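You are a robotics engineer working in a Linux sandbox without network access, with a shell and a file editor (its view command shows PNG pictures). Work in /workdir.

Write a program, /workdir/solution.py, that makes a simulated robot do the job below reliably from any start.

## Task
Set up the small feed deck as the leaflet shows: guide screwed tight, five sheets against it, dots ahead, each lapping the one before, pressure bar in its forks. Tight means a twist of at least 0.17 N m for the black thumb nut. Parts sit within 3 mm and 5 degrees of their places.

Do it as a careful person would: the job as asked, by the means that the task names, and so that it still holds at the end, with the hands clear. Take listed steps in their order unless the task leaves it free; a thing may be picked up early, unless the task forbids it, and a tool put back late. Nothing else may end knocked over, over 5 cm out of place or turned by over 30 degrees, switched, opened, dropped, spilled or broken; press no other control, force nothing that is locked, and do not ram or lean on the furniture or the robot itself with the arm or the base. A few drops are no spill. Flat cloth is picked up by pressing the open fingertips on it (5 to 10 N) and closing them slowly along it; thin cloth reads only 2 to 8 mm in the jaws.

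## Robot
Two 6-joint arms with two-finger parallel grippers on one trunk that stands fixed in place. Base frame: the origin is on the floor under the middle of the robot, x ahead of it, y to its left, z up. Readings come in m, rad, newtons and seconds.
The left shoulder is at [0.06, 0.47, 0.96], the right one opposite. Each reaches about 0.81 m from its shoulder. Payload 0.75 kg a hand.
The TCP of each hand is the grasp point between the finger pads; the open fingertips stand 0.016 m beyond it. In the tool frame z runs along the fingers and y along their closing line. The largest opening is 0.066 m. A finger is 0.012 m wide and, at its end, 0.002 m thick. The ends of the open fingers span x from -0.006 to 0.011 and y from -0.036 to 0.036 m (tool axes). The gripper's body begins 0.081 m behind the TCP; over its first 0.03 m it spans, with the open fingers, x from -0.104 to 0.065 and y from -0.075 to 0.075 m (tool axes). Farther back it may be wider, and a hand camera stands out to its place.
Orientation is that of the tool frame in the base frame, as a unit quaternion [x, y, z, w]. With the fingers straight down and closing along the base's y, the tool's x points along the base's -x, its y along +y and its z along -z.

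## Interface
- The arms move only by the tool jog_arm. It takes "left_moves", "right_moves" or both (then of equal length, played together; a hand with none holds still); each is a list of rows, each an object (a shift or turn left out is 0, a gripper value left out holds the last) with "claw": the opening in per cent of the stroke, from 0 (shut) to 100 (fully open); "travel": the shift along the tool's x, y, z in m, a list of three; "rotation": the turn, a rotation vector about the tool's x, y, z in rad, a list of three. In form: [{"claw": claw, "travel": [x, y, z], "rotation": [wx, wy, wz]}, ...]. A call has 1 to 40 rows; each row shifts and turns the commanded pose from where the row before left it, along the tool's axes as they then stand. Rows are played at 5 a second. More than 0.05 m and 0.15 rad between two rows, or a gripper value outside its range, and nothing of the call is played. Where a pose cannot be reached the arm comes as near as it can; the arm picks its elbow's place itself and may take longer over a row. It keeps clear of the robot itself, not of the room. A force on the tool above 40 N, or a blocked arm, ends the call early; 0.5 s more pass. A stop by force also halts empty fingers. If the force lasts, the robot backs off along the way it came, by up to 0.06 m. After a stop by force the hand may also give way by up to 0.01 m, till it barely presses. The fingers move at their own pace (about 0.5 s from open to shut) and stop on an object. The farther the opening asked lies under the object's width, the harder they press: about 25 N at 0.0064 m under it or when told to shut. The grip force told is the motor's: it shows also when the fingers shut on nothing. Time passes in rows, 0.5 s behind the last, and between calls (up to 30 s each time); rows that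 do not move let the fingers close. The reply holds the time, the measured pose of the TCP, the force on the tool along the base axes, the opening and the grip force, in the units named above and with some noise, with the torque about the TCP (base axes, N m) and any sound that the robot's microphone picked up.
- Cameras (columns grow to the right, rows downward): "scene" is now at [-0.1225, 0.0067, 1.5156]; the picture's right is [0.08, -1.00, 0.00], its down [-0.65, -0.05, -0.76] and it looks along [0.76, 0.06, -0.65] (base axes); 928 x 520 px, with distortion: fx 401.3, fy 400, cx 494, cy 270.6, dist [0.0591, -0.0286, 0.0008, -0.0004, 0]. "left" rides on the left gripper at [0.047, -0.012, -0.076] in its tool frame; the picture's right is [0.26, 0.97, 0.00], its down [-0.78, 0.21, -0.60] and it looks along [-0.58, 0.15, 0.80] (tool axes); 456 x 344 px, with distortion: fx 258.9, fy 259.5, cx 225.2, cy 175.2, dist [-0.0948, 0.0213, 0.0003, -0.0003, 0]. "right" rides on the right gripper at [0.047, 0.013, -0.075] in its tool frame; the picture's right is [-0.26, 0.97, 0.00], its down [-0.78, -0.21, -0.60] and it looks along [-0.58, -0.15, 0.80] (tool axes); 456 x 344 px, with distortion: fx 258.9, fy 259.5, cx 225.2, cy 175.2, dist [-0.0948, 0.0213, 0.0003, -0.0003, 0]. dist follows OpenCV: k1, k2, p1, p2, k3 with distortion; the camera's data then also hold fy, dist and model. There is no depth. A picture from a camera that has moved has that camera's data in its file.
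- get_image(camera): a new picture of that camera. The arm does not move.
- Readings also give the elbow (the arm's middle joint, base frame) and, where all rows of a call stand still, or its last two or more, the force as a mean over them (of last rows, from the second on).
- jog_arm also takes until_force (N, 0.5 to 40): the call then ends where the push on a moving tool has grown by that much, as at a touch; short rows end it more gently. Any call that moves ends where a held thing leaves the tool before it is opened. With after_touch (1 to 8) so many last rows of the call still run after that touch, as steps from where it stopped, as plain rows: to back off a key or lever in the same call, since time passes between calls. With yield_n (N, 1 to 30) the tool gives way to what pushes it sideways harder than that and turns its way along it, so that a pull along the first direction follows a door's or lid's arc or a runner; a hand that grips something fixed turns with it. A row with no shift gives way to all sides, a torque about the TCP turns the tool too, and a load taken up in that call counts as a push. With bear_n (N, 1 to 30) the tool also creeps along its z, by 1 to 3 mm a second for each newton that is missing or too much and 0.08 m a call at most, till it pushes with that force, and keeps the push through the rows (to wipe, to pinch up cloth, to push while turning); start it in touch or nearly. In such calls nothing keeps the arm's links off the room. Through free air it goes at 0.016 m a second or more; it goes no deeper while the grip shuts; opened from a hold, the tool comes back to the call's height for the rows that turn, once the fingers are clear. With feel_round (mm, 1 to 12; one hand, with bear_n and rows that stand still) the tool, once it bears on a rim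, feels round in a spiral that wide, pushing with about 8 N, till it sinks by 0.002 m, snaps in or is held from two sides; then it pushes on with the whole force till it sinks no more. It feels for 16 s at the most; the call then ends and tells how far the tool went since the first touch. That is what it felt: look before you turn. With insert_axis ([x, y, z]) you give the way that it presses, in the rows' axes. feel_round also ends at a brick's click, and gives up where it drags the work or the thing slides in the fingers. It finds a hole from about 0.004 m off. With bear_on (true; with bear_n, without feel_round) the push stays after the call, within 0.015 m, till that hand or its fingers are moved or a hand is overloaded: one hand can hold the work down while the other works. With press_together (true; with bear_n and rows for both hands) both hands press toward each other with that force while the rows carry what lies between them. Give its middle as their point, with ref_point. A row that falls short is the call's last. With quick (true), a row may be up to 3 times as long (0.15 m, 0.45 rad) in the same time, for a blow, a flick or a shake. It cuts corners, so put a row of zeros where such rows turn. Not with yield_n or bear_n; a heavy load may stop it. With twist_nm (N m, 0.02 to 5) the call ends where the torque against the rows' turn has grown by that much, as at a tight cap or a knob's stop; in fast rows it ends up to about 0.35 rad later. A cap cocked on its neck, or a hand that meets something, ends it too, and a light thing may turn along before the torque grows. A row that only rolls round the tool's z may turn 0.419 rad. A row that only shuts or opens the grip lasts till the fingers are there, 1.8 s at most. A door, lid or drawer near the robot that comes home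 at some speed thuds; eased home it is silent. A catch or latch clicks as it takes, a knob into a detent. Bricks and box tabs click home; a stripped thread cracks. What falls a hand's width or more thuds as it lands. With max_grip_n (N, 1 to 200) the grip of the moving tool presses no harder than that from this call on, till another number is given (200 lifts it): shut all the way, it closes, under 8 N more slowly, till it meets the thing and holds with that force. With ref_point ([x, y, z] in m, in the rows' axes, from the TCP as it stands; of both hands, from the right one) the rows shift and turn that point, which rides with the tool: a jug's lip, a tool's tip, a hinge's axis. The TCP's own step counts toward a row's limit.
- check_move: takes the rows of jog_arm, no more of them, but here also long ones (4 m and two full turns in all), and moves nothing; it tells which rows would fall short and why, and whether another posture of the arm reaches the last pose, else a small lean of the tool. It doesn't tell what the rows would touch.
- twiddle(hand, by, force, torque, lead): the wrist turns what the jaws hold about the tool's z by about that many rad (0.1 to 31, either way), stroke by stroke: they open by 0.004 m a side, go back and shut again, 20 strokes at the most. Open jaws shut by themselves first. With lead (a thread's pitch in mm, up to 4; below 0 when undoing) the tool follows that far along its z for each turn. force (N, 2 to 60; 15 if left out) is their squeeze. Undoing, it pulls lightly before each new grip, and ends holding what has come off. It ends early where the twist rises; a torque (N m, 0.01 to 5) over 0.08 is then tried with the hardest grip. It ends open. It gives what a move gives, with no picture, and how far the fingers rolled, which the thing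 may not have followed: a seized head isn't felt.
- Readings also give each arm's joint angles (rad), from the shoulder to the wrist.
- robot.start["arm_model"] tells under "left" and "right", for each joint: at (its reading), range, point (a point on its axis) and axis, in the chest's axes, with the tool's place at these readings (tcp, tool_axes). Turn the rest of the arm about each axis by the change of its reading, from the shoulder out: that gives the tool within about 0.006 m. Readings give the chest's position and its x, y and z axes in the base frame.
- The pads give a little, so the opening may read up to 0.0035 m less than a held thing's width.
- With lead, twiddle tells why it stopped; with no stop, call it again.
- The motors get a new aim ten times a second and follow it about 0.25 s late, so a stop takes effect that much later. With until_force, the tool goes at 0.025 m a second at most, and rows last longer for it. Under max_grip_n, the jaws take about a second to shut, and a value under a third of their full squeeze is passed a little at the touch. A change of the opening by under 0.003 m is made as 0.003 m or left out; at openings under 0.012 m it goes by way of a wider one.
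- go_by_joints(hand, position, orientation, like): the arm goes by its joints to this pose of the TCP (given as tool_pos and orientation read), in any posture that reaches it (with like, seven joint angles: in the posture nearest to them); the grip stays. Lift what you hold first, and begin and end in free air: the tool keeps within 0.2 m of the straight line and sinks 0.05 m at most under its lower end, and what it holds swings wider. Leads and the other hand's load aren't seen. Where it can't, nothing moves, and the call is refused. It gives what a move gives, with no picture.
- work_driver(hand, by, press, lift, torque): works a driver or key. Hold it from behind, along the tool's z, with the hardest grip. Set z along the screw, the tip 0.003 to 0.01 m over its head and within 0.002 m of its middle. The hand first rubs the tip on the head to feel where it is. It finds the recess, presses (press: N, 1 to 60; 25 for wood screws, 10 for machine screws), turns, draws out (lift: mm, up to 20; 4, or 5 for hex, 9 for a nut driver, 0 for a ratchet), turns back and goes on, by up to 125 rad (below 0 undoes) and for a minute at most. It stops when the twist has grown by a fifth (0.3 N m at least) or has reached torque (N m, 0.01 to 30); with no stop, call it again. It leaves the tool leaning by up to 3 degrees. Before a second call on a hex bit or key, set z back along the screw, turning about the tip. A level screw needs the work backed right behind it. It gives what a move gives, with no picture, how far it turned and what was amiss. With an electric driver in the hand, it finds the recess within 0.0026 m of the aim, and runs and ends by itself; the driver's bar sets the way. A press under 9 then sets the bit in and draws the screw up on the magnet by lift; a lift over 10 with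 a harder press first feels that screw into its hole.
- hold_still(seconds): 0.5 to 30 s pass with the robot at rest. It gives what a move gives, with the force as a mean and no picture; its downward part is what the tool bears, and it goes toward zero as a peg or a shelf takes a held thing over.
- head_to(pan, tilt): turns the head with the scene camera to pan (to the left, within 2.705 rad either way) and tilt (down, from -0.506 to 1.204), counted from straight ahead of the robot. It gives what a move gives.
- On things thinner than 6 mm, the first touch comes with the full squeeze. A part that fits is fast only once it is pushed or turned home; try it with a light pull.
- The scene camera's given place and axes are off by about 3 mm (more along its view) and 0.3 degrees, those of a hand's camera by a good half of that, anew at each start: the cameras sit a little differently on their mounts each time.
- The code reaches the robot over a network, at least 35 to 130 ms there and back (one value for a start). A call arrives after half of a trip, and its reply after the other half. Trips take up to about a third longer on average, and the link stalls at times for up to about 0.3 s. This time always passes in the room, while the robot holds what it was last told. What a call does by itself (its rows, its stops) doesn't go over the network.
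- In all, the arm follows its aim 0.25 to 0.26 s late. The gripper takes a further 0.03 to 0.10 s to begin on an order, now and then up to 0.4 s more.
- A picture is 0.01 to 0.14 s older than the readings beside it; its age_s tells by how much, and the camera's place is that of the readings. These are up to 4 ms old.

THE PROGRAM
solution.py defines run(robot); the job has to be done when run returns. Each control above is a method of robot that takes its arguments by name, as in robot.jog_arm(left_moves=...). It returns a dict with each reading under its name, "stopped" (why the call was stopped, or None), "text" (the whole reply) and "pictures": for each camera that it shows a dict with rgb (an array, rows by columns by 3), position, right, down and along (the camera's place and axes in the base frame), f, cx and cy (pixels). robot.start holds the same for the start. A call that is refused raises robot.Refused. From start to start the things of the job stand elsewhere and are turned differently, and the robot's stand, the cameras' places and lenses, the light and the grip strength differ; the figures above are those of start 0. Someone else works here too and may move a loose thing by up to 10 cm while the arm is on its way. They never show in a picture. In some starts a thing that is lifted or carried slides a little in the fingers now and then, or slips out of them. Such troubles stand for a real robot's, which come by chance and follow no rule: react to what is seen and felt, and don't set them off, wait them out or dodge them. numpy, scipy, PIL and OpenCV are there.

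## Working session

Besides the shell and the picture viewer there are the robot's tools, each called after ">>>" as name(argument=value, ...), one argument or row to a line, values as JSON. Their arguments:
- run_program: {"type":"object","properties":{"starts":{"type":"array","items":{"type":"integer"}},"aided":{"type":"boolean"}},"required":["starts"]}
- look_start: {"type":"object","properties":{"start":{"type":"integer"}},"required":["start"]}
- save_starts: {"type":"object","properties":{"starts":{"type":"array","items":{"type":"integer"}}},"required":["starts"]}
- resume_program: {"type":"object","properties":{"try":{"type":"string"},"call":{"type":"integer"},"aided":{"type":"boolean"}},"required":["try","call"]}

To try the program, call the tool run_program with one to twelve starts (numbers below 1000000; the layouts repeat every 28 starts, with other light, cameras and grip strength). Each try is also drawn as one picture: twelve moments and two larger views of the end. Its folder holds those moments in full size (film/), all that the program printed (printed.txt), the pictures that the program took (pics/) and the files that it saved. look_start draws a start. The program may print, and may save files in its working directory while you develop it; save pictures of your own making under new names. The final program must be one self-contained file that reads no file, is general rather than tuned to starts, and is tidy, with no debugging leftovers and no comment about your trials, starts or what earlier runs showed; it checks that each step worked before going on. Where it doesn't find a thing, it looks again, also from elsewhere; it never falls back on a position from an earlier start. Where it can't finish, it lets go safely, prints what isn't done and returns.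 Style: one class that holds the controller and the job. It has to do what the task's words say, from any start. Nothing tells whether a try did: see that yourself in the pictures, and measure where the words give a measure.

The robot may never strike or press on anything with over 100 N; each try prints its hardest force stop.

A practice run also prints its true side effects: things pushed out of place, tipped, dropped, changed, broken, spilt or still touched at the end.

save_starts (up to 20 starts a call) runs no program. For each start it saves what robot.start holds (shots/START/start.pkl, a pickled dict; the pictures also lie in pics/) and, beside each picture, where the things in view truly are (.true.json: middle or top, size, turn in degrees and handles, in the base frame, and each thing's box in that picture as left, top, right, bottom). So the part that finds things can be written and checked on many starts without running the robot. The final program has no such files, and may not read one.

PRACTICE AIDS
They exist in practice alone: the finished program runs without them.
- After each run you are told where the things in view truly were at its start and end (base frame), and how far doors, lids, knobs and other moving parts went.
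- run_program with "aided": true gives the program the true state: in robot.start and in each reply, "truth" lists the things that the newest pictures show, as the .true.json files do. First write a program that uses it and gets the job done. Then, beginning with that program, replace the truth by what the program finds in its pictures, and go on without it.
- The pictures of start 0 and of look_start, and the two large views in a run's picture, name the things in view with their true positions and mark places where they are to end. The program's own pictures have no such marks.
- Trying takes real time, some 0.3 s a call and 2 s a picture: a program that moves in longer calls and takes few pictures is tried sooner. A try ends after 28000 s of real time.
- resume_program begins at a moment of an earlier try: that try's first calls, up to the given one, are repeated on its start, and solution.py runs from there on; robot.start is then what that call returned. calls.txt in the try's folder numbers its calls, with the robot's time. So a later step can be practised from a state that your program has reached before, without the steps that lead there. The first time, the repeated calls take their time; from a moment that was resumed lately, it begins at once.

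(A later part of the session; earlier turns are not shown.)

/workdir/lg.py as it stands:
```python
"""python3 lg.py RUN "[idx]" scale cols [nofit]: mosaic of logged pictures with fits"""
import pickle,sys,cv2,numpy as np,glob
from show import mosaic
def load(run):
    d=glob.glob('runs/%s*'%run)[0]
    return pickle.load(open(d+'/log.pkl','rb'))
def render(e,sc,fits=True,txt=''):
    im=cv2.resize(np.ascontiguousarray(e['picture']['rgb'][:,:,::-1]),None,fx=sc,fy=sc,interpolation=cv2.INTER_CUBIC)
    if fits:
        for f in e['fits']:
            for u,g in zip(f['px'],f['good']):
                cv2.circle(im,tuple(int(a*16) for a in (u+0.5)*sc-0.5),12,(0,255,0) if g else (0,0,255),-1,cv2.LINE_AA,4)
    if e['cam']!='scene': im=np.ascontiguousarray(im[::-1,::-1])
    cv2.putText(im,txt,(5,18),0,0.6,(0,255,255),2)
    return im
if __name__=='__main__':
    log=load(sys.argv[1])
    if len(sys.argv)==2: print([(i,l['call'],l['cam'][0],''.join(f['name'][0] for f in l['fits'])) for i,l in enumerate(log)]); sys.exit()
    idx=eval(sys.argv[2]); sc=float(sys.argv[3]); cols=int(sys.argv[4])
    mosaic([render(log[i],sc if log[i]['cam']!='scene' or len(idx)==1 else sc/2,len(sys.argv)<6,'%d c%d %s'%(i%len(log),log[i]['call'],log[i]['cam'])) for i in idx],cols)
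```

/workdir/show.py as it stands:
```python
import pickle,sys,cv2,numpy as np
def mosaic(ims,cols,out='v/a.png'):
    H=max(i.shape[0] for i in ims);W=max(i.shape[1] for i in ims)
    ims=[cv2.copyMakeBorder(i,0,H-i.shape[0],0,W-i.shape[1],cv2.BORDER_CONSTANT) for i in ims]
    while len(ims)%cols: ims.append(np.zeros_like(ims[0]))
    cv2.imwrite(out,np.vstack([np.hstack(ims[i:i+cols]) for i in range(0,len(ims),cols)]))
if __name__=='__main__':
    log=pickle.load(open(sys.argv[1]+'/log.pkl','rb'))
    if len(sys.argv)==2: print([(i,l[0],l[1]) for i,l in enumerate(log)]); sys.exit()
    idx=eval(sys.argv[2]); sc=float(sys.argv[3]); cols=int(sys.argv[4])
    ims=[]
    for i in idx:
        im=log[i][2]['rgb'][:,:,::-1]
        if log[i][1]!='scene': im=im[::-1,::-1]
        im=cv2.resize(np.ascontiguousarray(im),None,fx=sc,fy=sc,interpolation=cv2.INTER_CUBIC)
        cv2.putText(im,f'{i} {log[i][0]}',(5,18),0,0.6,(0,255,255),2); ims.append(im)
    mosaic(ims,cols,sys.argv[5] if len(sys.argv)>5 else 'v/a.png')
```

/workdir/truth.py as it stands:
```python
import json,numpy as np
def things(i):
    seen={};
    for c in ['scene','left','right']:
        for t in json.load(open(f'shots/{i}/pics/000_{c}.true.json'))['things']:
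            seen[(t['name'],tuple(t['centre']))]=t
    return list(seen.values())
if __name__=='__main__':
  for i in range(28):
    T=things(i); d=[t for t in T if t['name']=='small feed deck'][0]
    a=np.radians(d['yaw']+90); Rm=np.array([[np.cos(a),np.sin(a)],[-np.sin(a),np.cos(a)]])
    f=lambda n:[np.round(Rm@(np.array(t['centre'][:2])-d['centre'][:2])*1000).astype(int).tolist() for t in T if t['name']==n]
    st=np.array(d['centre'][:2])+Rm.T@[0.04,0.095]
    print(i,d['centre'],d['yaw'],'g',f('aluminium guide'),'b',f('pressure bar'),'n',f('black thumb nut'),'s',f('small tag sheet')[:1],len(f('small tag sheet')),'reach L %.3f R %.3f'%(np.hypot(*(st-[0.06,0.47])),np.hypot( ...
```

>>> run_program(
  starts=[17],
  aided=true,
)

```text
start 17: the program ran to its end; ended at 937 s after 484 calls; force stops 0; side effects: none; picture: runs/032_start17/film.png
truly, at the start (base frame, m): small feed deck middle [0.377, 0.0, 0.774], turned -90.0 degrees; aluminium guide middle [0.372, -0.195, 0.746], turned -90.0 degrees; small tag sheet middle [0.312, 0.19, 0.746], turned 2.0 degrees; small tag sheet middle [0.312, 0.274, 0.746], turned -1.0 degrees; small tag sheet middle [0.312, 0.358, 0.746], turned 1.0 degrees; small tag sheet middle [0.492, 0.248, 0.746], turned -2.0 degrees; small tag sheet middle [0.492, 0.332, 0.746], turned 1.0 degrees; pressure bar middle [0.402, -0.349, 0.758], turned 0.0 degrees; black thumb nut middle [0.471, -0.288, 0.743], turned 28.0 degrees; black thumb nut middle [0.518, -0.182, 0.743], turned -121.0 degrees; feed deck board middle [0.482, 0.0, 0.742], turned -90.0 degrees; feed deck leaflet middle [0.658, 0.0, 0.869], turned -90.0 degrees
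truly, at the end (base frame, m): small feed deck middle [0.377, 0.0, 0.774], turned -90.0 degrees; aluminium guide middle [0.378, 0.078, 0.782], turned -91.0 degrees; small tag sheet middle [0.431, -0.03, 0.78], turned -90.0 degrees; small tag sheet middle [0.386, -0.029, 0.78], turned -90.0 degrees; small tag sheet middle [0.295, -0.03, 0.78], turned -90.0 degrees; small tag sheet middle [0.477, -0.03, 0.778], turned -90.0 degrees; small tag sheet middle [0.341, -0.029, 0.78], turned -90.0 degrees; pressure bar middle [0.484, 0.001, 0.802], turned -90.0 degrees; black thumb nut middle [0.299, 0.09, 0.782], turned 63.0 degrees; black thumb nut middle [0.424, 0.09, 0.782], turned -69.0 degrees; folded red t-shirt middle [0.381, -0.525, 0.761], turned -89.0 degrees; folded red t-shirt middle [0.38, -0.533, 0.74], turned -91.0 degrees
 -7.9, -1.0]
  [460-462] settle False [-0.02 -1.51 -0.89 -0.22  0.36 -0.19]
  [462-464] settle False [-0.65 -1.39 -3.75 -0.08 -0.14  0.05]
  [460-464] lower held [106.65  -1.41  82.21   6.34  -6.45 -89.78] w 7.1 F [5.8, 4.2, -2.4]
      pic 58 right fit DECK share 0.91 n 30 rms 0.57 step [-1.18 -0.04 -0.87 -0.01  0.07 -0.03] sd [0.25 1.12 0.77 0.19 0.19 0.14]
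      pic 58 right fit BAR share 0.83 n 109 rms 0.18 step [ 0.02  0.01 -0.09  0.03 -0.   -0.01] sd [0.11 0.07 0.29 0.22 0.3  0.12]
      pic 58 right fit BAR share 0.83 n 109 rms 0.18 step [ 0.02  0.02 -0.08  0.04 -0.   -0.01] sd [0.11 0.07 0.29 0.23 0.3  0.12]
  [464-465] check_hold held [106.27  -2.28  82.38   6.38  -6.42 -89.85] w 7.1 F [5.8, 4.2, -2.4]
  [465-467] settle False [-1.62 -0.41 -1.26  0.29  0.18 -0.08]
  [467-469] settle True [ 0.67  0.4   0.48  0.28 -0.31 -0.04]
  [465-469] lower held [108.04   0.44  80.63   6.74  -6.31 -89.89] w 7.1 F [-5.6, -5.5, -3.0]
  [469-471] settle False [-0.9  -1.25 -0.67 -0.29  0.27 -0.03]
  [471-473] settle False [-0.38 -0.8  -1.57 -0.29  0.27 -0.02]
  [473-475] settle True [-0.3   0.59 -0.25 -0.05  0.02  0.06]
  [475-477] settle False [-0.    1.58  1.76  0.35 -0.07  0.08]
  [469-477] lower held [107.27   1.63  68.95   6.62  -6.06 -89.78] w 7.1 F [-1.4, -0.7, -1.9]
  [477-479] let_go 
      pic 59 right fit DECK share 0.80 n 240 rms 0.54 step [-1.09  0.08  0.1  -0.04  0.01 -0.26] sd [0.24 0.53 0.57 0.17 0.15 0.08]
      pic 59 right fit BAR share 0.76 n 303 rms 0.41 step [-0.01 -1.22 -0.69 -0.63 -0.    0.15] sd [0.11 0.08 0.35 0.28 0.7  0.11]
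  [480-481] inspect bar [107.29   0.69  65.31  -0.49  -0.5  -89.84] est [486.01   0.76 802.32] true [([0.484, 0.001, 0.802], -90.0, 15)]
  [479-481] confirm bar [107.29   0.69  65.31  -0.49  -0.5  -89.84] est [486.01   0.76 802.32] true [([0.484, 0.001, 0.802], -90.0, 15)]
== checkpoint 12 at call 481, t 929
  [481-483] let_go 
  [481-483] recover 
   sheet 0 [100.14 -30.12  41.65   0.09  -0.03 -90.39]
   sheet 1 [ 54.67 -29.27  43.51   2.49  -2.59 -90.3 ]
   sheet 2 [  9.69 -28.67  43.87   2.63  -2.39 -90.47]
   sheet 3 [-34.96 -28.99  43.8    2.63  -2.49 -90.09]
   sheet 4 [-80.73 -29.34  43.69   2.6   -2.4  -90.1 ]
   bar bar [107.29   0.69  65.31  -0.49  -0.5  -89.84]
   guide guide [ 2.4  78.63 37.    0.    0.    0.  ]
   nut (47.4, 90) [47.54 90.8  39.89  0.1  -0.02  0.  ]
   nut (-77.6, 90) [-77.7   89.9   39.93   0.     0.    -0.  ]
done [0, 1, 2, 3, 4, 5, 6, 7, 8, 9, 10, 11]
calls 484 pictures 60 cpu 63 t 937
```

View /workdir/runs/032_start17/film.png

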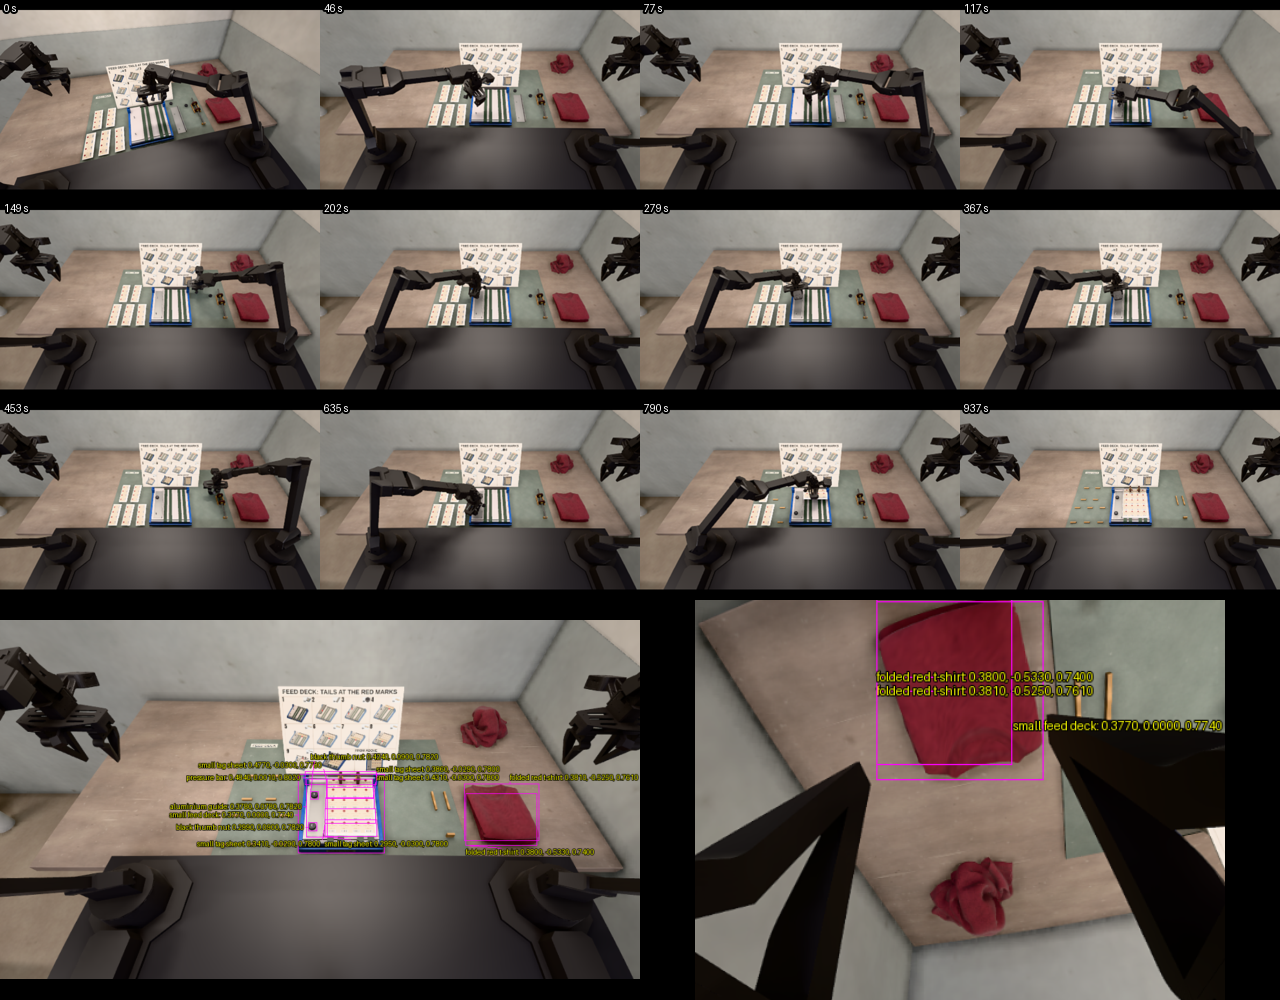

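```bash
cd /workdir; grep -v "settle\|pic " runs/032_start17/printed.txt | cut -c1-210
```

```text
#### step 0 finding the deck and the parts
  [8-9] travel 
  [11-12] travel 
  [14-15] travel 
  [17-18] travel 
  [20-22] travel 
  [24-25] travel 
  [27-28] travel 
  [30-31] travel 
deck [378.72   0.18 737.     0.     0.    -0.06]
   sheet None [116.42 248.11   9.73   0.22  -0.24  -1.97]
   sheet None [-63.44 190.13   9.6    0.12  -0.11   2.19]
   sheet None [-63.41 274.16   9.49   0.2   -0.18  -0.99]
   sheet None [116.56 332.17   9.54   0.28  -0.18   1.02]
   sheet None [-63.38 358.08   9.48   0.15  -0.1    1.04]
   bar None [  25.41 -348.26   21.79    0.01   -1.46    0.13]
   guide None [  -3.43 -195.24    0.1    -0.09    0.1    -0.1 ]
   nut None [ 141.65 -181.89    0.5     0.      0.01    0.  ]
   nut None [  94.17 -287.83    0.49    0.      0.01    0.  ]
== checkpoint 1 at call 33, t 82
#### step 1 the guide on its studs
  [33-33] plan right cost 0.7 staged False grip [ -1.54 -26.    24.11   0.   160.     0.  ] end [ 2.4 78.5 37.   0.   0.   0. ]
  [33-34] travel 
  [34-35] inspect guide [  -4.31 -196.11    1.2     0.28   -0.07    0.05] est [ 374.22 -195.92  738.21] true [([0.372, -0.195, 0.746], -90.0, 0)]
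  [33-42] pick 
  [42-43] travel 
  [43-44] check_hold held [-3.82 76.36 59.61 -0.5  -1.06  1.1 ] w 2.4 F [-0.8, -0.5, 1.0]
  [45-46] droop -0.5359259250834527
  [46-53] lower held [ 2.13 78.7  53.75  0.12  0.01  0.06] w 2.4 F [-2.4, -3.3, 0.4]
  [54-55] lower held [ 2.33 78.66 52.45  0.08  0.01  0.29] w 2.4 F [0.6, 2.4, 0.2]
  [56-58] lower held [ 2.27 78.41 47.7   0.31 -0.21  0.35] w 2.4 F [3.9, 5.3, -7.6]
  [59-60] lower held [ 2.53 78.29 49.    0.28 -0.32 -0.12] w 2.4 F [4.9, 12.1, -1.0]
  [60-61] droop -0.028124306235212747
  [61-68] lower held [ 2.41 79.58 39.1   0.47 -0.31  0.16] w 2.4 F [-2.0, -1.8, 2.8]
  [68-70] let_go 
  [71-72] inspect guide [ 1.51 78.63 36.95 -0.    0.15 -0.37] est [380.3   78.8  773.95] true [([0.379, 0.078, 0.782], -90.0, 0)]
  [70-72] confirm guide [ 1.51 78.63 36.95 -0.    0.15 -0.37] est [380.3   78.8  773.95] true [([0.379, 0.078, 0.782], -90.0, 0)]
== checkpoint 2 at call 72, t 135
#### step 2 the far nut on its stud
  [72-72] plan right cost 1.8 staged False grip [ -1.93   0.    20.85   0.   152.     0.  ] end [47.4 90.  55.   0.   0.  60. ]
  [72-73] travel 
  [73-74] inspect nut [ 139.52 -183.63    0.44    0.      0.1     0.  ] est [ 518.07 -183.58  737.44] true [([0.518, -0.182, 0.743], -121.0, 0)]
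  [72-85] pick 
  [85-86] travel 
  [86-87] check_hold held [44.87 87.04 82.    0.01  0.81 60.42] w 24.0 F [-4.8, -6.1, 0.9]
  [88-89] check_hold held [49.02 88.22 68.17 -0.43  0.2  59.53] w 24.0 F [-5.6, -10.0, 0.7]
  [89-95] lower held [47.69 90.45 60.19 -0.05 -0.14 60.03] w 24.0 F [1.1, 2.1, 1.7]
  [97-99] let_go 
  [100-101] inspect nut [46.06 88.36 46.3   0.04 -0.02 -0.  ] est [424.86  88.49 783.31] true [([0.424, 0.09, 0.788], -75.0, 0)]
  [99-101] confirm nut [46.06 88.36 46.3   0.04 -0.02 -0.  ] est [424.86  88.49 783.31] true [([0.424, 0.09, 0.788], -75.0, 0)]
== checkpoint 3 at call 101, t 184
#### step 3 the far nut tight
  [101-101] plan_strokes left pitch 0 from 78 to -168
  [101-105] travel 
  [108-112] stroke turned 246 False w 24.0 miss [-1.31 -1.72 -0.85] F [2.3, -4.6, -2.4] T [-0.22, -0.04, 0.12]
  [112-119] stroke turned 246 False w 23.5 miss [ 0.4  -0.91  0.2 ] F [2.3, -5.5, -2.3] T [0.01, 0.07, 0.1]
  [119-123] stroke turned 245 False w 23.3 miss [-0.71 -1.26 -1.78] F [5.3, -7.5, -5.2] T [-0.06, 0.0, 0.14]
  [123-129] stroke turned 245 False w 23.5 miss [-0.58 -0.98 -0.84] F [1.8, -3.6, -3.6] T [-0.02, 0.07, 0.1]
  [129-135] stroke turned 246 False w 23.5 miss [-0.23 -0.94 -0.24] F [2.2, -5.0, -7.1] T [-0.15, -0.05, 0.12]
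  [135-139] stroke turned 246 False w 24.0 miss [-1.55 -1.43 -0.79] F [6.3, -9.2, -3.5] T [0.07, 0.08, 0.11]
  [139-143] stroke turned 246 False w 24.0 miss [-0.11 -0.77 -0.67] F [4.1, -6.8, -8.5] T [-0.1, -0.05, 0.14]
  [143-146] stroke turned 246 False w 23.6 miss [-1.03 -0.82  0.12] F [7.1, -8.3, -7.8] T [-0.22, -0.06, 0.11]
   [152] jog_arm stopped: stopped in row 27 (left hand): the torque grew by the amount asked; the commanded pose is now the measured one
  [146-153] stroke turned 188 True w 23.8 miss [1.04 1.14 0.03] F [-2.2, 1.5, -8.5] T [0.1, 0.12, 0.34]
  [153-159] stroke raised the nut was not between the fingers
Setback: the nut was not between the fingers.
  [159-161] let_go 
  [159-161] recover 
  [161-161] plan_strokes left pitch 0 from 78 to -168
  [161-164] travel 
   [170] jog_arm stopped: stopped in row 3 (left hand): the torque grew by the amount asked; the commanded pose is now the measured one
  [167-171] stroke turned 13 True w 23.5 miss [-3.1  -2.59  0.07] F [-3.3, 0.8, -10.9] T [-0.12, -0.12, 0.2]
   [178] jog_arm stopped: stopped in row 4 (left hand): the torque grew by the amount asked; the commanded pose is now the measured one
  [171-179] stroke turned 17 True w 22.4 miss [-5.05 -3.78  0.51] F [0.1, -3.9, -1.8] T [-0.03, -0.03, 0.23]
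   [184] jog_arm stopped: stopped in row 3 (left hand): the torque grew by the amount asked; the commanded pose is now the measured one
  [179-185] stroke turned 16 True w 23.1 miss [-4.1  -2.84  0.23] F [-8.9, 5.2, 1.8] T [-0.03, -0.07, 0.15]
  [185-187] let_go 
  [188-189] inspect nut [47.54 90.8  39.89  0.1  -0.02  0.  ] est [426.35  90.93 776.9 ] true [([0.424, 0.09, 0.782], -70.0, 0)]
  [187-189] confirm nut [47.54 90.8  39.89  0.1  -0.02  0.  ] est [426.35  90.93 776.9 ] true [([0.424, 0.09, 0.782], -70.0, 0)]
== checkpoint 4 at call 189, t 433
#### step 4 the near nut on its stud
  [189-189] plan right cost 0.5 staged False grip [  1.23   0.    19.82   0.   170.     0.  ] end [-77.6  90.   55.    0.    0.   60. ]
  [189-193] travel 
  [193-194] inspect nut [  92.07 -289.24    0.65    0.01   -0.      0.  ] est [ 470.51 -289.15  737.66] true [([0.471, -0.288, 0.743], 28.0, 0)]
  [189-204] pick 
  [204-205] travel 
  [205-206] check_hold held [-78.74  95.87  83.44   7.08 -12.05  59.98] w 24.0 F [-5.5, -11.5, 0.1]
  [207-208] check_hold held [-87.38  62.56  66.82  -0.31  -0.04  60.  ] w 24.0 F [-4.2, -8.8, -0.3]
  [208-214] lower held [-76.93  90.54  57.51   3.71  -5.17  58.79] w 24.0 F [-3.2, -6.9, 0.2]
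   [216] jog_arm stopped: stopped in row 5 (right hand): it sank and bears again, or is held from two sides; the commanded pose is now the measured one
  [216-218] let_go 
  [219-220] inspect nut [-77.81  89.21  46.35  -0.02   0.01   0.  ] est [300.99  89.47 783.36] true [([0.299, 0.09, 0.788], 85.0, 0)]
  [218-220] confirm nut [-77.81  89.21  46.35  -0.02   0.01   0.  ] est [300.99  89.47 783.36] true [([0.299, 0.09, 0.788], 85.0, 0)]
== checkpoint 5 at call 220, t 479
#### step 5 the near nut tight
  [220-220] plan_strokes left pitch 0 from 66 to -180
  [220-224] travel 
  [228-231] stroke turned 246 False w 23.5 miss [-1.27 -0.89 -1.49] F [0.5, -4.2, -3.8] T [-0.16, 0.03, 0.15]
  [231-235] stroke turned 246 False w 23.3 miss [ 0.91 -0.75 -1.38] F [3.1, -5.2, -7.0] T [0.04, -0.06, 0.07]
  [235-240] stroke turned 246 False w 23.3 miss [ 0.13 -0.73 -0.13] F [2.1, -7.0, -9.5] T [0.19, 0.0, 0.04]
  [240-244] stroke turned 246 False w 23.5 miss [ 0.38 -0.78 -1.43] F [4.2, -7.8, -8.2] T [0.11, -0.08, 0.11]
  [244-248] stroke turned 246 False w 24.0 miss [-0.54 -0.63 -1.11] F [5.6, -8.8, -4.8] T [0.03, -0.04, 0.08]
  [248-252] stroke turned 246 False w 24.0 miss [-0.95 -0.86 -0.03] F [2.5, -6.1, -7.4] T [-0.12, -0.2, 0.1]
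  [252-256] stroke turned 246 False w 23.6 miss [-0.59 -0.6  -0.44] F [2.4, -4.3, -6.1] T [-0.2, 0.03, 0.16]
  [256-261] stroke turned 246 False w 23.3 miss [-0.42 -0.96 -0.19] F [2.5, -5.6, -6.3] T [0.24, 0.03, 0.05]
   [266] jog_arm stopped: stopped in row 32 (left hand): the torque grew by the amount asked; the commanded pose is now the measured one
  [261-267] stroke turned 223 True w 23.8 miss [ 2.14 -0.3  -0.6 ] F [2.7, -1.5, -6.9] T [0.16, 0.03, 0.37]
   [272] jog_arm stopped: stopped in row 5 (left hand): the torque grew by the amount asked; the commanded pose is now the measured one
  [267-273] stroke turned 21 True w 23.0 miss [-4.97 -1.87 -0.78] F [-1.2, -2.6, -5.9] T [-0.15, -0.03, 0.31]
  [273-277] stroke turned 46 False w 20.7 miss [-8.97 -2.98 -0.02] F [-8.7, 7.6, 3.3] T [-0.08, -0.08, 0.25]
   [284] jog_arm stopped: stopped in row 3 (left hand): the torque grew by the amount asked; the commanded pose is now the measured one
  [277-285] stroke turned 18 True w 23.5 miss [-4.12 -1.66  0.18] F [-4.0, 3.7, -0.7] T [-0.09, -0.04, 0.16]
  [285-289] stroke turned 46 False w 23.1 miss [-5.66 -1.43  0.18] F [-3.9, 3.1, 4.8] T [-0.05, -0.02, 0.31]
   [292] jog_arm stopped: stopped in row 3 (left hand): the torque grew by the amount asked; the commanded pose is now the measured one
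  [289-293] stroke turned 17 True w 24.0 miss [-0.77  0.41  0.1 ] F [-2.2, 4.4, 3.1] T [-0.09, -0.01, 0.3]
   [296] jog_arm stopped: stopped in row 5 (left hand): the torque grew by the amount asked; the commanded pose is now the measured one
  [293-297] stroke turned 19 True w 23.3 miss [-3.93 -1.7  -0.07] F [-3.4, 1.3, 1.5] T [-0.02, -0.02, 0.2]
   [300] jog_arm stopped: stopped in row 5 (left hand): the torque grew by the amount asked; the commanded pose is now the measured one
  [297-301] stroke turned 22 True w 23.1 miss [-4.53 -1.68 -0.98] F [-1.1, -4.1, 0.3] T [-0.1, 0.06, 0.31]
  [301-303] let_go 
  [304-305] inspect nut [-77.7   89.9   39.93   0.     0.    -0.  ] est [301.1   90.16 776.94] true [([0.299, 0.09, 0.782], 63.0, 0)]
  [303-305] confirm nut [-77.7   89.9   39.93   0.     0.    -0.  ] est [301.1   90.16 776.94] true [([0.299, 0.09, 0.782], 63.0, 0)]
== checkpoint 6 at call 305, t 731
#### step 6 sheet 1
  [305-305] plan left cost 1.2 staged False grip [ -1.89   0.    15.71   0.   158.     0.  ] end [ 99.89 -29.8   47.82   7.85  -7.85 -89.75]
  [305-308] travel 
  [308-309] inspect sheet [114.22 247.63  10.03  -0.17   0.27  -2.05] est [493.18 247.7  747.04] true [([0.492, 0.248, 0.746], -2.0, 0)]
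  [305-317] pick 
  [317-318] travel 
  [318-319] check_hold held [ 91.92 -30.47  76.61   7.21  -7.48 -90.58] w 53.6 F [-3.9, 3.5, 1.4]
  [319-325] lower held [ 98.94 -32.23  51.43   7.94  -7.75 -89.79] w 53.6 F [-3.4, 5.0, 2.1]
  [325-326] check_hold held [ 98.75 -32.18  51.52   5.31 -10.31 -90.03] w 53.6 F [-3.4, 5.0, 2.1]
  [326-328] lower held [100.   -32.37  48.62   7.66  -9.63 -89.75] w 53.6 F [-7.7, 10.5, 1.5]
  [335-337] let_go 
  [338-339] inspect sheet [100.14 -30.12  41.65   0.09  -0.03 -90.39] est [478.83 -30.04 778.66] true [([0.477, -0.03, 0.778], -90.0, 0)]
  [337-339] confirm sheet [100.14 -30.12  41.65   0.09  -0.03 -90.39] est [478.83 -30.04 778.66] true [([0.477, -0.03, 0.778], -90.0, 0)]
== checkpoint 7 at call 339, t 767
#### step 7 sheet 2
  [339-339] plan left cost 0.5 staged False grip [ -0.12   0.    15.02   0.   168.     0.  ] end [ 54.9  -29.8   47.03   6.53  -6.53 -89.83]
  [339-340] travel 
  [340-341] inspect sheet [-66.07 189.7   10.09  -0.08   0.15   2.17] est [312.83 189.94 747.09] true [([0.312, 0.19, 0.746], 2.0, 0)]
  [339-350] pick 
  [350-351] travel 
  [351-352] check_hold held [ 50.39 -26.67  75.     6.58  -6.35 -90.31] w 53.6 F [-7.1, 8.5, 0.8]
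  [352-358] lower held [ 55.4  -32.99  53.32   6.61  -7.12 -89.9 ] w 53.6 F [-5.4, 6.8, 0.7]
  [358-359] check_hold held [ 55.07 -32.7   53.41   6.89  -7.11 -89.9 ] w 53.6 F [-5.4, 6.8, 0.7]
  [359-361] lower held [ 54.68 -32.41  48.18   6.42  -6.89 -89.73] w 53.6 F [-3.4, 3.5, 0.3]
  [368-370] let_go 
  [371-372] inspect sheet [ 54.67 -29.27  43.51   2.49  -2.59 -90.3 ] est [433.36 -29.15 780.52] true [([0.431, -0.03, 0.78], -90.0, 3)]
  [370-372] confirm sheet [ 54.67 -29.27  43.51   2.49  -2.59 -90.3 ] est [433.36 -29.15 780.52] true [([0.431, -0.03, 0.78], -90.0, 3)]
== checkpoint 8 at call 372, t 803
#### step 8 sheet 3
  [372-372] plan left cost 0.5 staged False grip [ -0.12   0.    15.02   0.   168.     0.  ] end [  9.9  -29.8   47.03   6.53  -6.53 -89.83]
  [372-373] travel 
  [373-374] inspect sheet [-65.99 273.62   9.83  -0.05   0.07  -1.02] est [312.99 273.86 746.84] true [([0.312, 0.274, 0.746], -1.0, 0)]
  [372-380] pick 
  [380-381] travel 
  [381-382] check_hold held [  4.58 -26.2   67.01   6.57  -5.1  -90.16] w 53.6 F [-5.1, 8.2, 1.2]
  [382-385] lower held [  9.65 -32.    53.18   6.47  -7.64 -90.17] w 53.6 F [-0.2, -0.7, 1.1]
  [385-386] check_hold held [  9.73 -31.65  52.9    6.47  -7.52 -90.12] w 53.6 F [-0.2, -0.7, 1.1]
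  [386-387] lower held [ 10.76 -32.41  48.25   6.4   -7.36 -89.5 ] w 53.6 F [-5.8, 7.4, 2.4]
  [388-390] let_go 
  [391-392] inspect sheet [  9.69 -28.67  43.87   2.63  -2.39 -90.47] est [388.39 -28.5  780.87] true [([0.386, -0.029, 0.78], -90.0, 3)]
  [390-392] confirm sheet [  9.69 -28.67  43.87   2.63  -2.39 -90.47] est [388.39 -28.5  780.87] true [([0.386, -0.029, 0.78], -90.0, 3)]
== checkpoint 9 at call 392, t 828
#### step 9 sheet 4
  [392-392] plan left cost 0.4 staged False grip [  2.    0.   13.5   0.  180.    0. ] end [-35.1  -29.8   47.03   6.53  -6.53 -89.83]
  [392-393] travel 
  [393-394] inspect sheet [113.76 331.29   9.42  -0.09   0.16   1.03] est [492.8  331.36 746.42] true [([0.492, 0.332, 0.746], 1.0, 0)]
  [392-402] pick 
  [402-403] travel 
  [403-404] check_hold held [-38.55 -28.35  77.07   6.34  -5.82 -89.95] w 53.6 F [-3.2, 6.0, 0.4]
  [404-408] lower held [-35.78 -32.06  52.89   6.29  -6.85 -90.04] w 53.6 F [-1.0, 1.6, 1.6]
  [408-409] check_hold held [-36.09 -31.5   52.65   6.37  -6.63 -90.06] w 53.6 F [-1.0, 1.6, 1.6]
  [409-410] lower held [-34.77 -32.53  48.92   6.39  -6.97 -90.16] w 53.6 F [-0.4, -0.9, 1.1]
  [414-416] let_go 
  [417-418] inspect sheet [-34.96 -28.99  43.8    2.63  -2.49 -90.09] est [343.73 -28.78 780.81] true [([0.341, -0.029, 0.78], -90.0, 3)]
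  [416-418] confirm sheet [-34.96 -28.99  43.8    2.63  -2.49 -90.09] est [343.73 -28.78 780.81] true [([0.341, -0.029, 0.78], -90.0, 3)]
== checkpoint 10 at call 418, t 858
#### step 10 sheet 5
  [418-418] plan left cost 0.4 staged False grip [  2.    0.   13.5   0.  180.    0. ] end [-80.1  -29.8   47.03   6.53  -6.53 -89.83]
  [418-419] travel 
  [419-420] inspect sheet [-66.26 357.25  10.1   -0.1    0.06   1.01] est [312.81 357.49 747.11] true [([0.312, 0.358, 0.746], 1.0, 0)]
  [418-427] pick 
  [427-428] travel 
  [428-429] check_hold held [-88.4  -23.09  66.     7.02  -4.92 -90.65] w 53.6 F [-3.1, 7.0, 1.2]
  [429-434] lower held [-79.84 -33.07  53.33   6.33  -6.94 -89.79] w 53.6 F [-2.9, 7.8, 1.4]
  [434-435] check_hold held [-79.94 -32.4   53.36   6.37  -6.63 -89.72] w 53.6 F [-2.9, 7.8, 1.4]
  [435-437] lower held [-80.02 -31.39  46.21   6.63  -6.34 -89.82] w 53.6 F [-2.4, 7.0, 2.1]
  [442-444] let_go 
  [445-446] inspect sheet [-80.73 -29.34  43.69   2.6   -2.4  -90.1 ] est [297.96 -29.08 780.7 ] true [([0.295, -0.03, 0.78], -90.0, 3)]
  [444-446] confirm sheet [-80.73 -29.34  43.69   2.6   -2.4  -90.1 ] est [297.96 -29.08 780.7 ] true [([0.295, -0.03, 0.78], -90.0, 3)]
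== checkpoint 11 at call 446, t 889
#### step 11 the pressure bar in its forks
  [446-446] plan right cost 0.2 staged False grip [  31.21    0.      7.63   -0.   -170.     -0.  ] end [107.3   -0.    66.     6.28  -6.28 -89.84]
  [446-448] travel 
  [448-449] inspect bar [  23.27 -350.42   21.17    0.01   -0.93    0.03] est [ 401.65 -350.26  758.17] true [([0.402, -0.349, 0.758], 0.0, 4)]
  [446-458] pick 
  [458-459] travel 
  [459-460] check_hold held [102.03  -4.17  88.39   4.79  -6.26 -89.67] w 7.1 F [-6.8, -7.9, -1.0]
  [460-464] lower held [106.65  -1.41  82.21   6.34  -6.45 -89.78] w 7.1 F [5.8, 4.2, -2.4]
  [464-465] check_hold held [106.27  -2.28  82.38   6.38  -6.42 -89.85] w 7.1 F [5.8, 4.2, -2.4]
  [465-469] lower held [108.04   0.44  80.63   6.74  -6.31 -89.89] w 7.1 F [-5.6, -5.5, -3.0]
  [469-477] lower held [107.27   1.63  68.95   6.62  -6.06 -89.78] w 7.1 F [-1.4, -0.7, -1.9]
  [477-479] let_go 
  [480-481] inspect bar [107.29   0.69  65.31  -0.49  -0.5  -89.84] est [486.01   0.76 802.32] true [([0.484, 0.001, 0.802], -90.0, 15)]
  [479-481] confirm bar [107.29   0.69  65.31  -0.49  -0.5  -89.84] est [486.01   0.76 802.32] true [([0.484, 0.001, 0.802], -90.0, 15)]
== checkpoint 12 at call 481, t 929
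  [481-483] let_go 
  [481-483] recover 
   sheet 0 [100.14 -30.12  41.65   0.09  -0.03 -90.39]
   sheet 1 [ 54.67 -29.27  43.51   2.49  -2.59 -90.3 ]
   sheet 2 [  9.69 -28.67  43.87   2.63  -2.39 -90.47]
   sheet 3 [-34.96 -28.99  43.8    2.63  -2.49 -90.09]
   sheet 4 [-80.73 -29.34  43.69   2.6   -2.4  -90.1 ]
   bar bar [107.29   0.69  65.31  -0.49  -0.5  -89.84]
   guide guide [ 2.4  78.63 37.    0.    0.    0.  ]
   nut (47.4, 90) [47.54 90.8  39.89  0.1  -0.02  0.  ]
   nut (-77.6, 90) [-77.7   89.9   39.93   0.     0.    -0.  ]
done [0, 1, 2, 3, 4, 5, 6, 7, 8, 9, 10, 11]
calls 484 pictures 60 cpu 63 t 937
```

```bash
cd /workdir && grep -n "" runs/032_start17/printed.txt | sed -n '/\[143-146\] stroke/,/\[171-179\] stroke/p' | cut -c1-220; sed -n '150,162p' runs/032_start17/calls.txt | cut -c1-200; sed -n '/step 4/,/checkpoint 5/p' runs/032_start17/printed.txt | cut -c1-200; python3 lg.py 032
```

```text
160:  [143-146] stroke turned 246 False w 23.6 miss [-1.03 -0.82  0.12] F [7.1, -8.3, -7.8] T [-0.22, -0.06, 0.11]
161:  [147-150] settle True [-0.15  0.11  0.56  0.09  0.17  0.07]
162:   [152] jog_arm stopped: stopped in row 27 (left hand): the torque grew by the amount asked; the commanded pose is now the measured one
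163:  [146-153] stroke turned 188 True w 23.8 miss [1.04 1.14 0.03] F [-2.2, 1.5, -8.5] T [0.1, 0.12, 0.34]
164:  [154-158] settle False [ 4.75 -2.7  10.15 -1.59 -1.8   0.7 ]
165:  [153-159] stroke raised the nut was not between the fingers
166:Setback: the nut was not between the fingers.
167:  [159-161] let_go 
168:  [159-161] recover 
169:  [161-161] plan_strokes left pitch 0 from 78 to -168
170:  [161-164] travel 
171:      pic 21 left fit DECK share 0.96 n 305 rms 0.32 step [-0.16  0.42 -0.07 -0.01 -0.15  0.05] sd [0.38 0.3  0.28 0.19 0.14 0.09]
172:  [166-166] settle True [ 0.39 -0.35  2.44 -0.16 -0.08 -0.53]
173:  [168-168] settle True [-0.82  0.06 -1.09 -0.01  0.07  0.19]
174:   [170] jog_arm stopped: stopped in row 3 (left hand): the torque grew by the amount asked; the commanded pose is now the measured one
175:  [167-171] stroke turned 13 True w 23.5 miss [-3.1  -2.59  0.07] F [-3.3, 0.8, -10.9] T [-0.12, -0.12, 0.2]
176:  [172-176] settle True [ 0.22 -0.06  1.18 -0.43 -0.58  0.04]
177:   [178] jog_arm stopped: stopped in row 4 (left hand): the torque grew by the amount asked; the commanded pose is now the measured one
178:  [171-179] stroke turned 17 True w 22.4 miss [-5.05 -3.78  0.51] F [0.1, -3.9, -1.8] T [-0.03, -0.03, 0.23]
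150 377.2 s jog_arm
151 378.2 s jog_arm
152 386.3 s jog_arm
153 387.4 s jog_arm
154 394.2 s jog_arm
155 395.0 s jog_arm
156 395.8 s jog_arm
157 396.6 s jog_arm
158 397.3 s jog_arm
159 398.9 s jog_arm
160 399.9 s jog_arm
161 402.1 s jog_arm
162 403.7 s jog_arm
#### step 4 the near nut on its stud
  [189-189] plan right cost 0.5 staged False grip [  1.23   0.    19.82   0.   170.     0.  ] end [-77.6  90.   55.    0.    0.   60. ]
  [189-193] travel 
      pic 23 right fit DECK share 0.00 n 0 rms 9.00 step [0. 0. 0. 0. 0. 0.] sd [1.07 0.86 0.9  0.21 0.21 0.19]
      pic 23 right fit NUT share 0.78 n 106 rms 0.55 step [-2.1   0.6   0.16  0.01 -0.01  0.  ] sd [0.18 0.08 0.27 0.2  0.2  1.  ]
  [193-194] inspect nut [  92.07 -289.24    0.65    0.01   -0.      0.  ] est [ 470.51 -289.15  737.66] true [([0.471, -0.288, 0.743], 28.0, 0)]
  [195-196] settle True [-0.47 -0.4  -1.61 -0.24 -0.    0.09]
  [197-200] settle True [ 0.13 -0.69  0.23  0.13  0.11  0.02]
      pic 24 right fit NUT share 0.59 n 79 rms 0.47 step [-0.58  0.18  0.55 -0.07 -0.23 -0.  ] sd [0.19 0.08 0.2  0.27 0.25 0.7 ]
  [201-202] settle True [-0.72 -0.35 -0.54 -0.08  0.46 -0.46]
  [189-204] pick 
  [204-205] travel 
      pic 25 right fit DECK share 0.91 n 303 rms 0.31 step [-0.23  0.98  0.38 -0.04 -0.04 -0.  ] sd [0.25 0.23 0.21 0.16 0.16 0.05]
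      pic 25 right fit NUT share 0.55 n 53 rms 0.64 step [ 0.11  1.03  0.12 -0.1   0.04 -0.  ] sd [0.2  0.22 0.35 0.41 0.33 0.3 ]
      pic 25 right fit NUT share 0.76 n 71 rms 0.41 step [ 2.37  3.61 -1.87 12.06 -6.95 -0.04] sd [0.19 0.21 0.39 0.45 0.31 0.3 ]
  [205-206] check_hold held [-78.74  95.87  83.44   7.08 -12.05  59.98] w 24.0 F [-5.5, -11.5, 0.1]
      pic 26 right fit DECK share 0.93 n 332 rms 0.37 step [-0.3   0.2  -0.05 -0.03  0.04 -0.04] sd [0.2  0.16 0.2  0.14 0.14 0.06]
      pic 26 right fit NUT share 0.76 n 70 rms 0.49 step [ 0.04 -0.09 -0.02 -0.26  0.11 -0.  ] sd [0.11 0.09 0.29 0.34 0.28 0.3 ]
      pic 26 right fit NUT share 0.77 n 72 rms 0.51 step [ 0.04 -0.11  0.03 -0.81  0.4  -0.  ] sd [0.15 0.13 0.43 0.44 0.31 0.3 ]
  [207-208] check_hold held [-87.38  62.56  66.82  -0.31  -0.04  60.  ] w 24.0 F [-4.2, -8.8, -0.3]
  [208-210] settle False [ 0.4  -3.13 -9.18  5.71 -2.83 -1.62]
  [210-212] settle False [ 0.26  0.    4.61  6.17 -2.7  -1.16]
  [212-214] settle False [-0.32 -1.57 -0.61  5.55 -2.52 -1.15]
  [208-214] lower held [-76.93  90.54  57.51   3.71  -5.17  58.79] w 24.0 F [-3.2, -6.9, 0.2]
   [216] jog_arm stopped: stopped in row 5 (right hand): it sank and bears again, or is held from two sides; the commanded pose is now the measured one
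  [216-218] let_go 
      pic 27 right fit DECK share 0.94 n 592 rms 0.42 step [ 0.13  0.38 -0.03 -0.03  0.01 -0.08] sd [0.32 0.28 0.23 0.15 0.13 0.06]
      pic 27 right fit NUT share 0.62 n 84 rms 0.45 step [-2.37 -0.79  0.05 -0.02  0.01  0.  ] sd [0.12 0.13 0.28 0.2  0.2  1.  ]
  [219-220] inspect nut [-77.81  89.21  46.35  -0.02   0.01   0.  ] est [300.99  89.47 783.36] true [([0.299, 0.09, 0.788], 85.0, 0)]
  [218-220] confirm nut [-77.81  89.21  46.35  -0.02   0.01   0.  ] est [300.99  89.47 783.36] true [([0.299, 0.09, 0.788], 85.0, 0)]
== checkpoint 5 at call 220, t 479
[(0, 8, 's', 'DDDSSSSSSSSSSSSSSSSSSSSBBBBGGGGNNNNNNNN'), (1, 11, 'l', 'D'), (2, 14, 'l', 'D'), (3, 17, 'l', 'D'), (4, 20, 'l', 'D'), (5, 24, 'r', 'D'), (6, 27, 'r', 'D'), (7, 30, 'r', 'D'), (8, 33, 'r', 'D'), (9, 35, 'r', 'DG'), (10, 40, 'r', 'G'), (11, 44, 'r', 'DGG'), (12, 46, 'r', 'G'), (13, 61, 'r', 'G'), (14, 72, 'r', 'DG'), (15, 74, 'r', 'DN'), (16, 81, 'r', 'N'), (17, 87, 'r', 'DNN'), (18, 89, 'r', 'DNN'), (19, 101, 'r', 'DN'), (20, 106, 'l', 'D'), (21, 165, 'l', 'D'), (22, 189, 'l', 'DN'), (23, 194, 'r', 'DN'), (24, 201, 'r', 'N'), (25, 206, 'r', 'DNN'), (26, 208, 'r', 'DNN'), (27, 220, 'r', 'DN'), (28, 225, 'l', 'D'), (29, 305, 'l', 'DN'), (30, 309, 'l', 'DS'), (31, 315, 'l', 'S'), (32, 319, 'l', 'DSS'), (33, 326, 'l', 'DSS'), (34, 339, 'l', 'DS'), (35, 341, 'l', 'DS'), (36, 348, 'l', 'S'), (37, 352, 'l', 'DSS'), (38, 359, 'l', 'DSS'), (39, 372, 'l', 'DS'), (40, 374, 'l', 'DS'), (41, 378, 'l', 'S'), (42, 382, 'l', 'DSS'), (43, 386, 'l', 'DSS'), (44, 392, 'l', 'DS'), (45, 394, 'l', 'DS'), (46, 400, 'l', 'S'), (47, 404, 'l', 'DSS'), (48, 409, 'l', 'DSS'), (49, 418, 'l', 'DS'), (50, 420, 'l', 'DS'), (51, 425, 'l', 'S'), (52, 429, 'l', 'DSS'), (53, 435, 'l', 'DSS'), (54, 446, 'l', 'DS'), (55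, 449, 'r', 'DB'), (56, 454, 'r', 'B'), (57, 460, 'r', 'DBB'), (58, 465, 'r', 'DBB'), (59, 481, 'r', 'DB')]
```

```bash
cd /workdir && ls runs | tail -8; cat runs/031*/printed.txt | cut -c1-250; cat runs/030*/printed.txt | cut -c1-250 | head -40; python3 lg.py 032 "[24,25,26,27]" 1.4 2
```

```text
025_start10
026_start10
027_start10
028_start10
029_start10
030_start10
031_start10
032_start17
start off [ -2.  -22.   14.5  -7.  -13.3  -4.4] lead [  1.4 -11.8   7.7  -9.  -10.2   3.5] [-1.1  1.9 -7.3 -0.4  1.2 -0.3]
   centre [ 0.3 -5.3 -5.2 -8.   1.1  3.6] half [ 2.  13.1  0.5  2.5  9.7  6.1]
['time_s: 150.9'] 0.8000000000000114
gbj off [ -2.8 -22.   -5.8  -0.    0.4  -4.7] lead [  1.4 -11.8   7.7  -9.  -10.2   3.5] [ -3.6  -1.2 -13.2  -1.    1.3  -0.1]
   centre [ -2.  -25.6  -3.4   0.8  -1.   -2.1] half [ 2.5  8.7 10.   2.2 -0.5  3.9]
['time_s: 154.9'] 0.8000000000000114
gbj off [ -4.9 -33.1 -14.7  -0.5   1.5  -6.9] lead [  1.4 -11.8   7.7  -9.  -10.2   3.5] [ -7.1  -2.7 -21.7  -1.6   2.1  -0.1]
   centre [ -2.2 -24.5  -4.5   3.7  -3.9  -4.4] half [ 2.1 13.3  3.5  4.1  3.1  4.7]
stopped off [0. 0. 0. 0. 0. 0.] lead [  1.4 -11.8   7.7  -9.  -10.2   3.5] [0. 0. 0. 0. 0. 0.]
   centre [ 5.  15.7 -9.7 -4.1  8.6  0.3] half [ 3.2 14.8  3.9 -1.6  4.2  5.1]
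   [94] jog_arm stopped: stopped in row 1 (right hand): the force on the tool changed by as much as was asked; the commanded pose now lies on the row's line, as far along as the tool got
stopped off [0. 0. 0. 0. 0. 0.] lead [  1.4 -11.8   7.7  -9.  -10.2   3.5] [0. 0. 0. 0. 0. 0.]
   centre [ 1.9 -7.6 -8.6  1.8 10.3  0.8] half [-0.4 15.9  1.   4.   3.6  1.4]
calls 96 pictures 0 cpu 0 t 170
0.0 right [ 32.   0.   7.   0. 180.   0.] [0. 0. 0. 0. 0. 0.] [0. 0. 0. 0. 0. 0.]
      pic 0 right fit DECK share 0.00 n 0 rms 9.00 step [0. 0. 0. 0. 0. 0.] sd [2.3 1.2 1.2 0.2 0.2 0.2]
      pic 0 right fit BAR share 0.74 n 321 rms 0.41 step [ 3.9  3.1 -1.4  0.   1.2 -2.4] sd [0.1 0.1 0.3 0.7 0.2 0.1]
      pic 1 right fit BAR share 0.69 n 223 rms 0.46 step [-0.2 -0.   0.4  0.   0.3 -0. ] sd [0.1 0.1 0.1 0.3 0.1 0.1]
pick True 0.0063 23.3 [-1.6 -0.1 -1.6  0.   0.4 -0. ]
      pic 2 right fit DECK share 0.00 n 0 rms 9.00 step [0. 0. 0. 0. 0. 0.] sd [2.3 1.2 1.2 0.2 0.2 0.2]
      pic 2 right fit BAR share 0.80 n 117 rms 0.38 step [-0.1 -0.1 -0.1  0.  -0.  -0.1] sd [0.1 0.1 0.2 1.  0.1 0.1]
hold True [-1.5  0.  -1.5  0.   0.4  0.1] [([0.4, -0.45, 0.796], 0.0, 3)]
      pic 3 right fit DECK share 0.96 n 341 rms 0.35 step [ 0.6 -0.2 -0.1 -0.  -0.1  0. ] sd [0.3 0.3 0.3 0.2 0.2 0.1]
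      pic 3 right fit BAR share 0.72 n 103 rms 0.32 step [ 0.  -0.  -0.2  0.1  0.  -0.1] sd [0.1 0.  0.3 0.1 1.  0.1]
hold True [-1.6 -0.  -1.3  0.   0.3  0.2] [([0.487, -0.102, 0.841], -91.0, 2)]
== checkpoint bar at call 95, t 162
before [ 0.9  0.2 14.8  0.2 -0.4  0.1] [([0.485, -0.099, 0.817], -90.0, 2)] [486.1 -98.  802.5]
before [ 0.9  0.1  0.7  0.1 -0.2  0.1] [([0.485, -0.099, 0.803], -90.0, 2)] [-1.  -0.2 -3.8]
      pic 6 right fit DECK share 0.95 n 802 rms 0.42 step [-0.2  0.  -0.3  0.1 -0.   0. ] sd [0.3 0.3 0.3 0.2 0.1 0.1]
      pic 6 right fit BAR share 0.63 n 246 rms 0.43 step [ 0.9  0.1 -0.4 -0.7  0.  -0.1] sd [0.1 0.2 0.5 0.3 2.  0.2]
after 0.63 [ 0.9  0.1 -0.4 -0.7  0.  -0.1] [([0.485, -0.099, 0.803], -90.0, 2)]
      pic 7 right fit DECK share 0.87 n 429 rms 0.44 step [-0.1  0.1  0.3  0.2  0.   0. ] sd [0.4 0.3 0.3 0.1 0.2 0.1]
      pic 7 right fit BAR share 0.67 n 81 rms 0.55 step [ 1.1  0.9  0.1  0.8 -0.   0.4] sd [0.1 0.5 0.6 0.3 2.  0.2]
after 0.67 [ 1.1  0.9  0.1  0.8 -0.   0.4] [([0.485, -0.099, 0.803], -90.0, 2)]
calls 113 pictures 8 cpu 2 t 179
```

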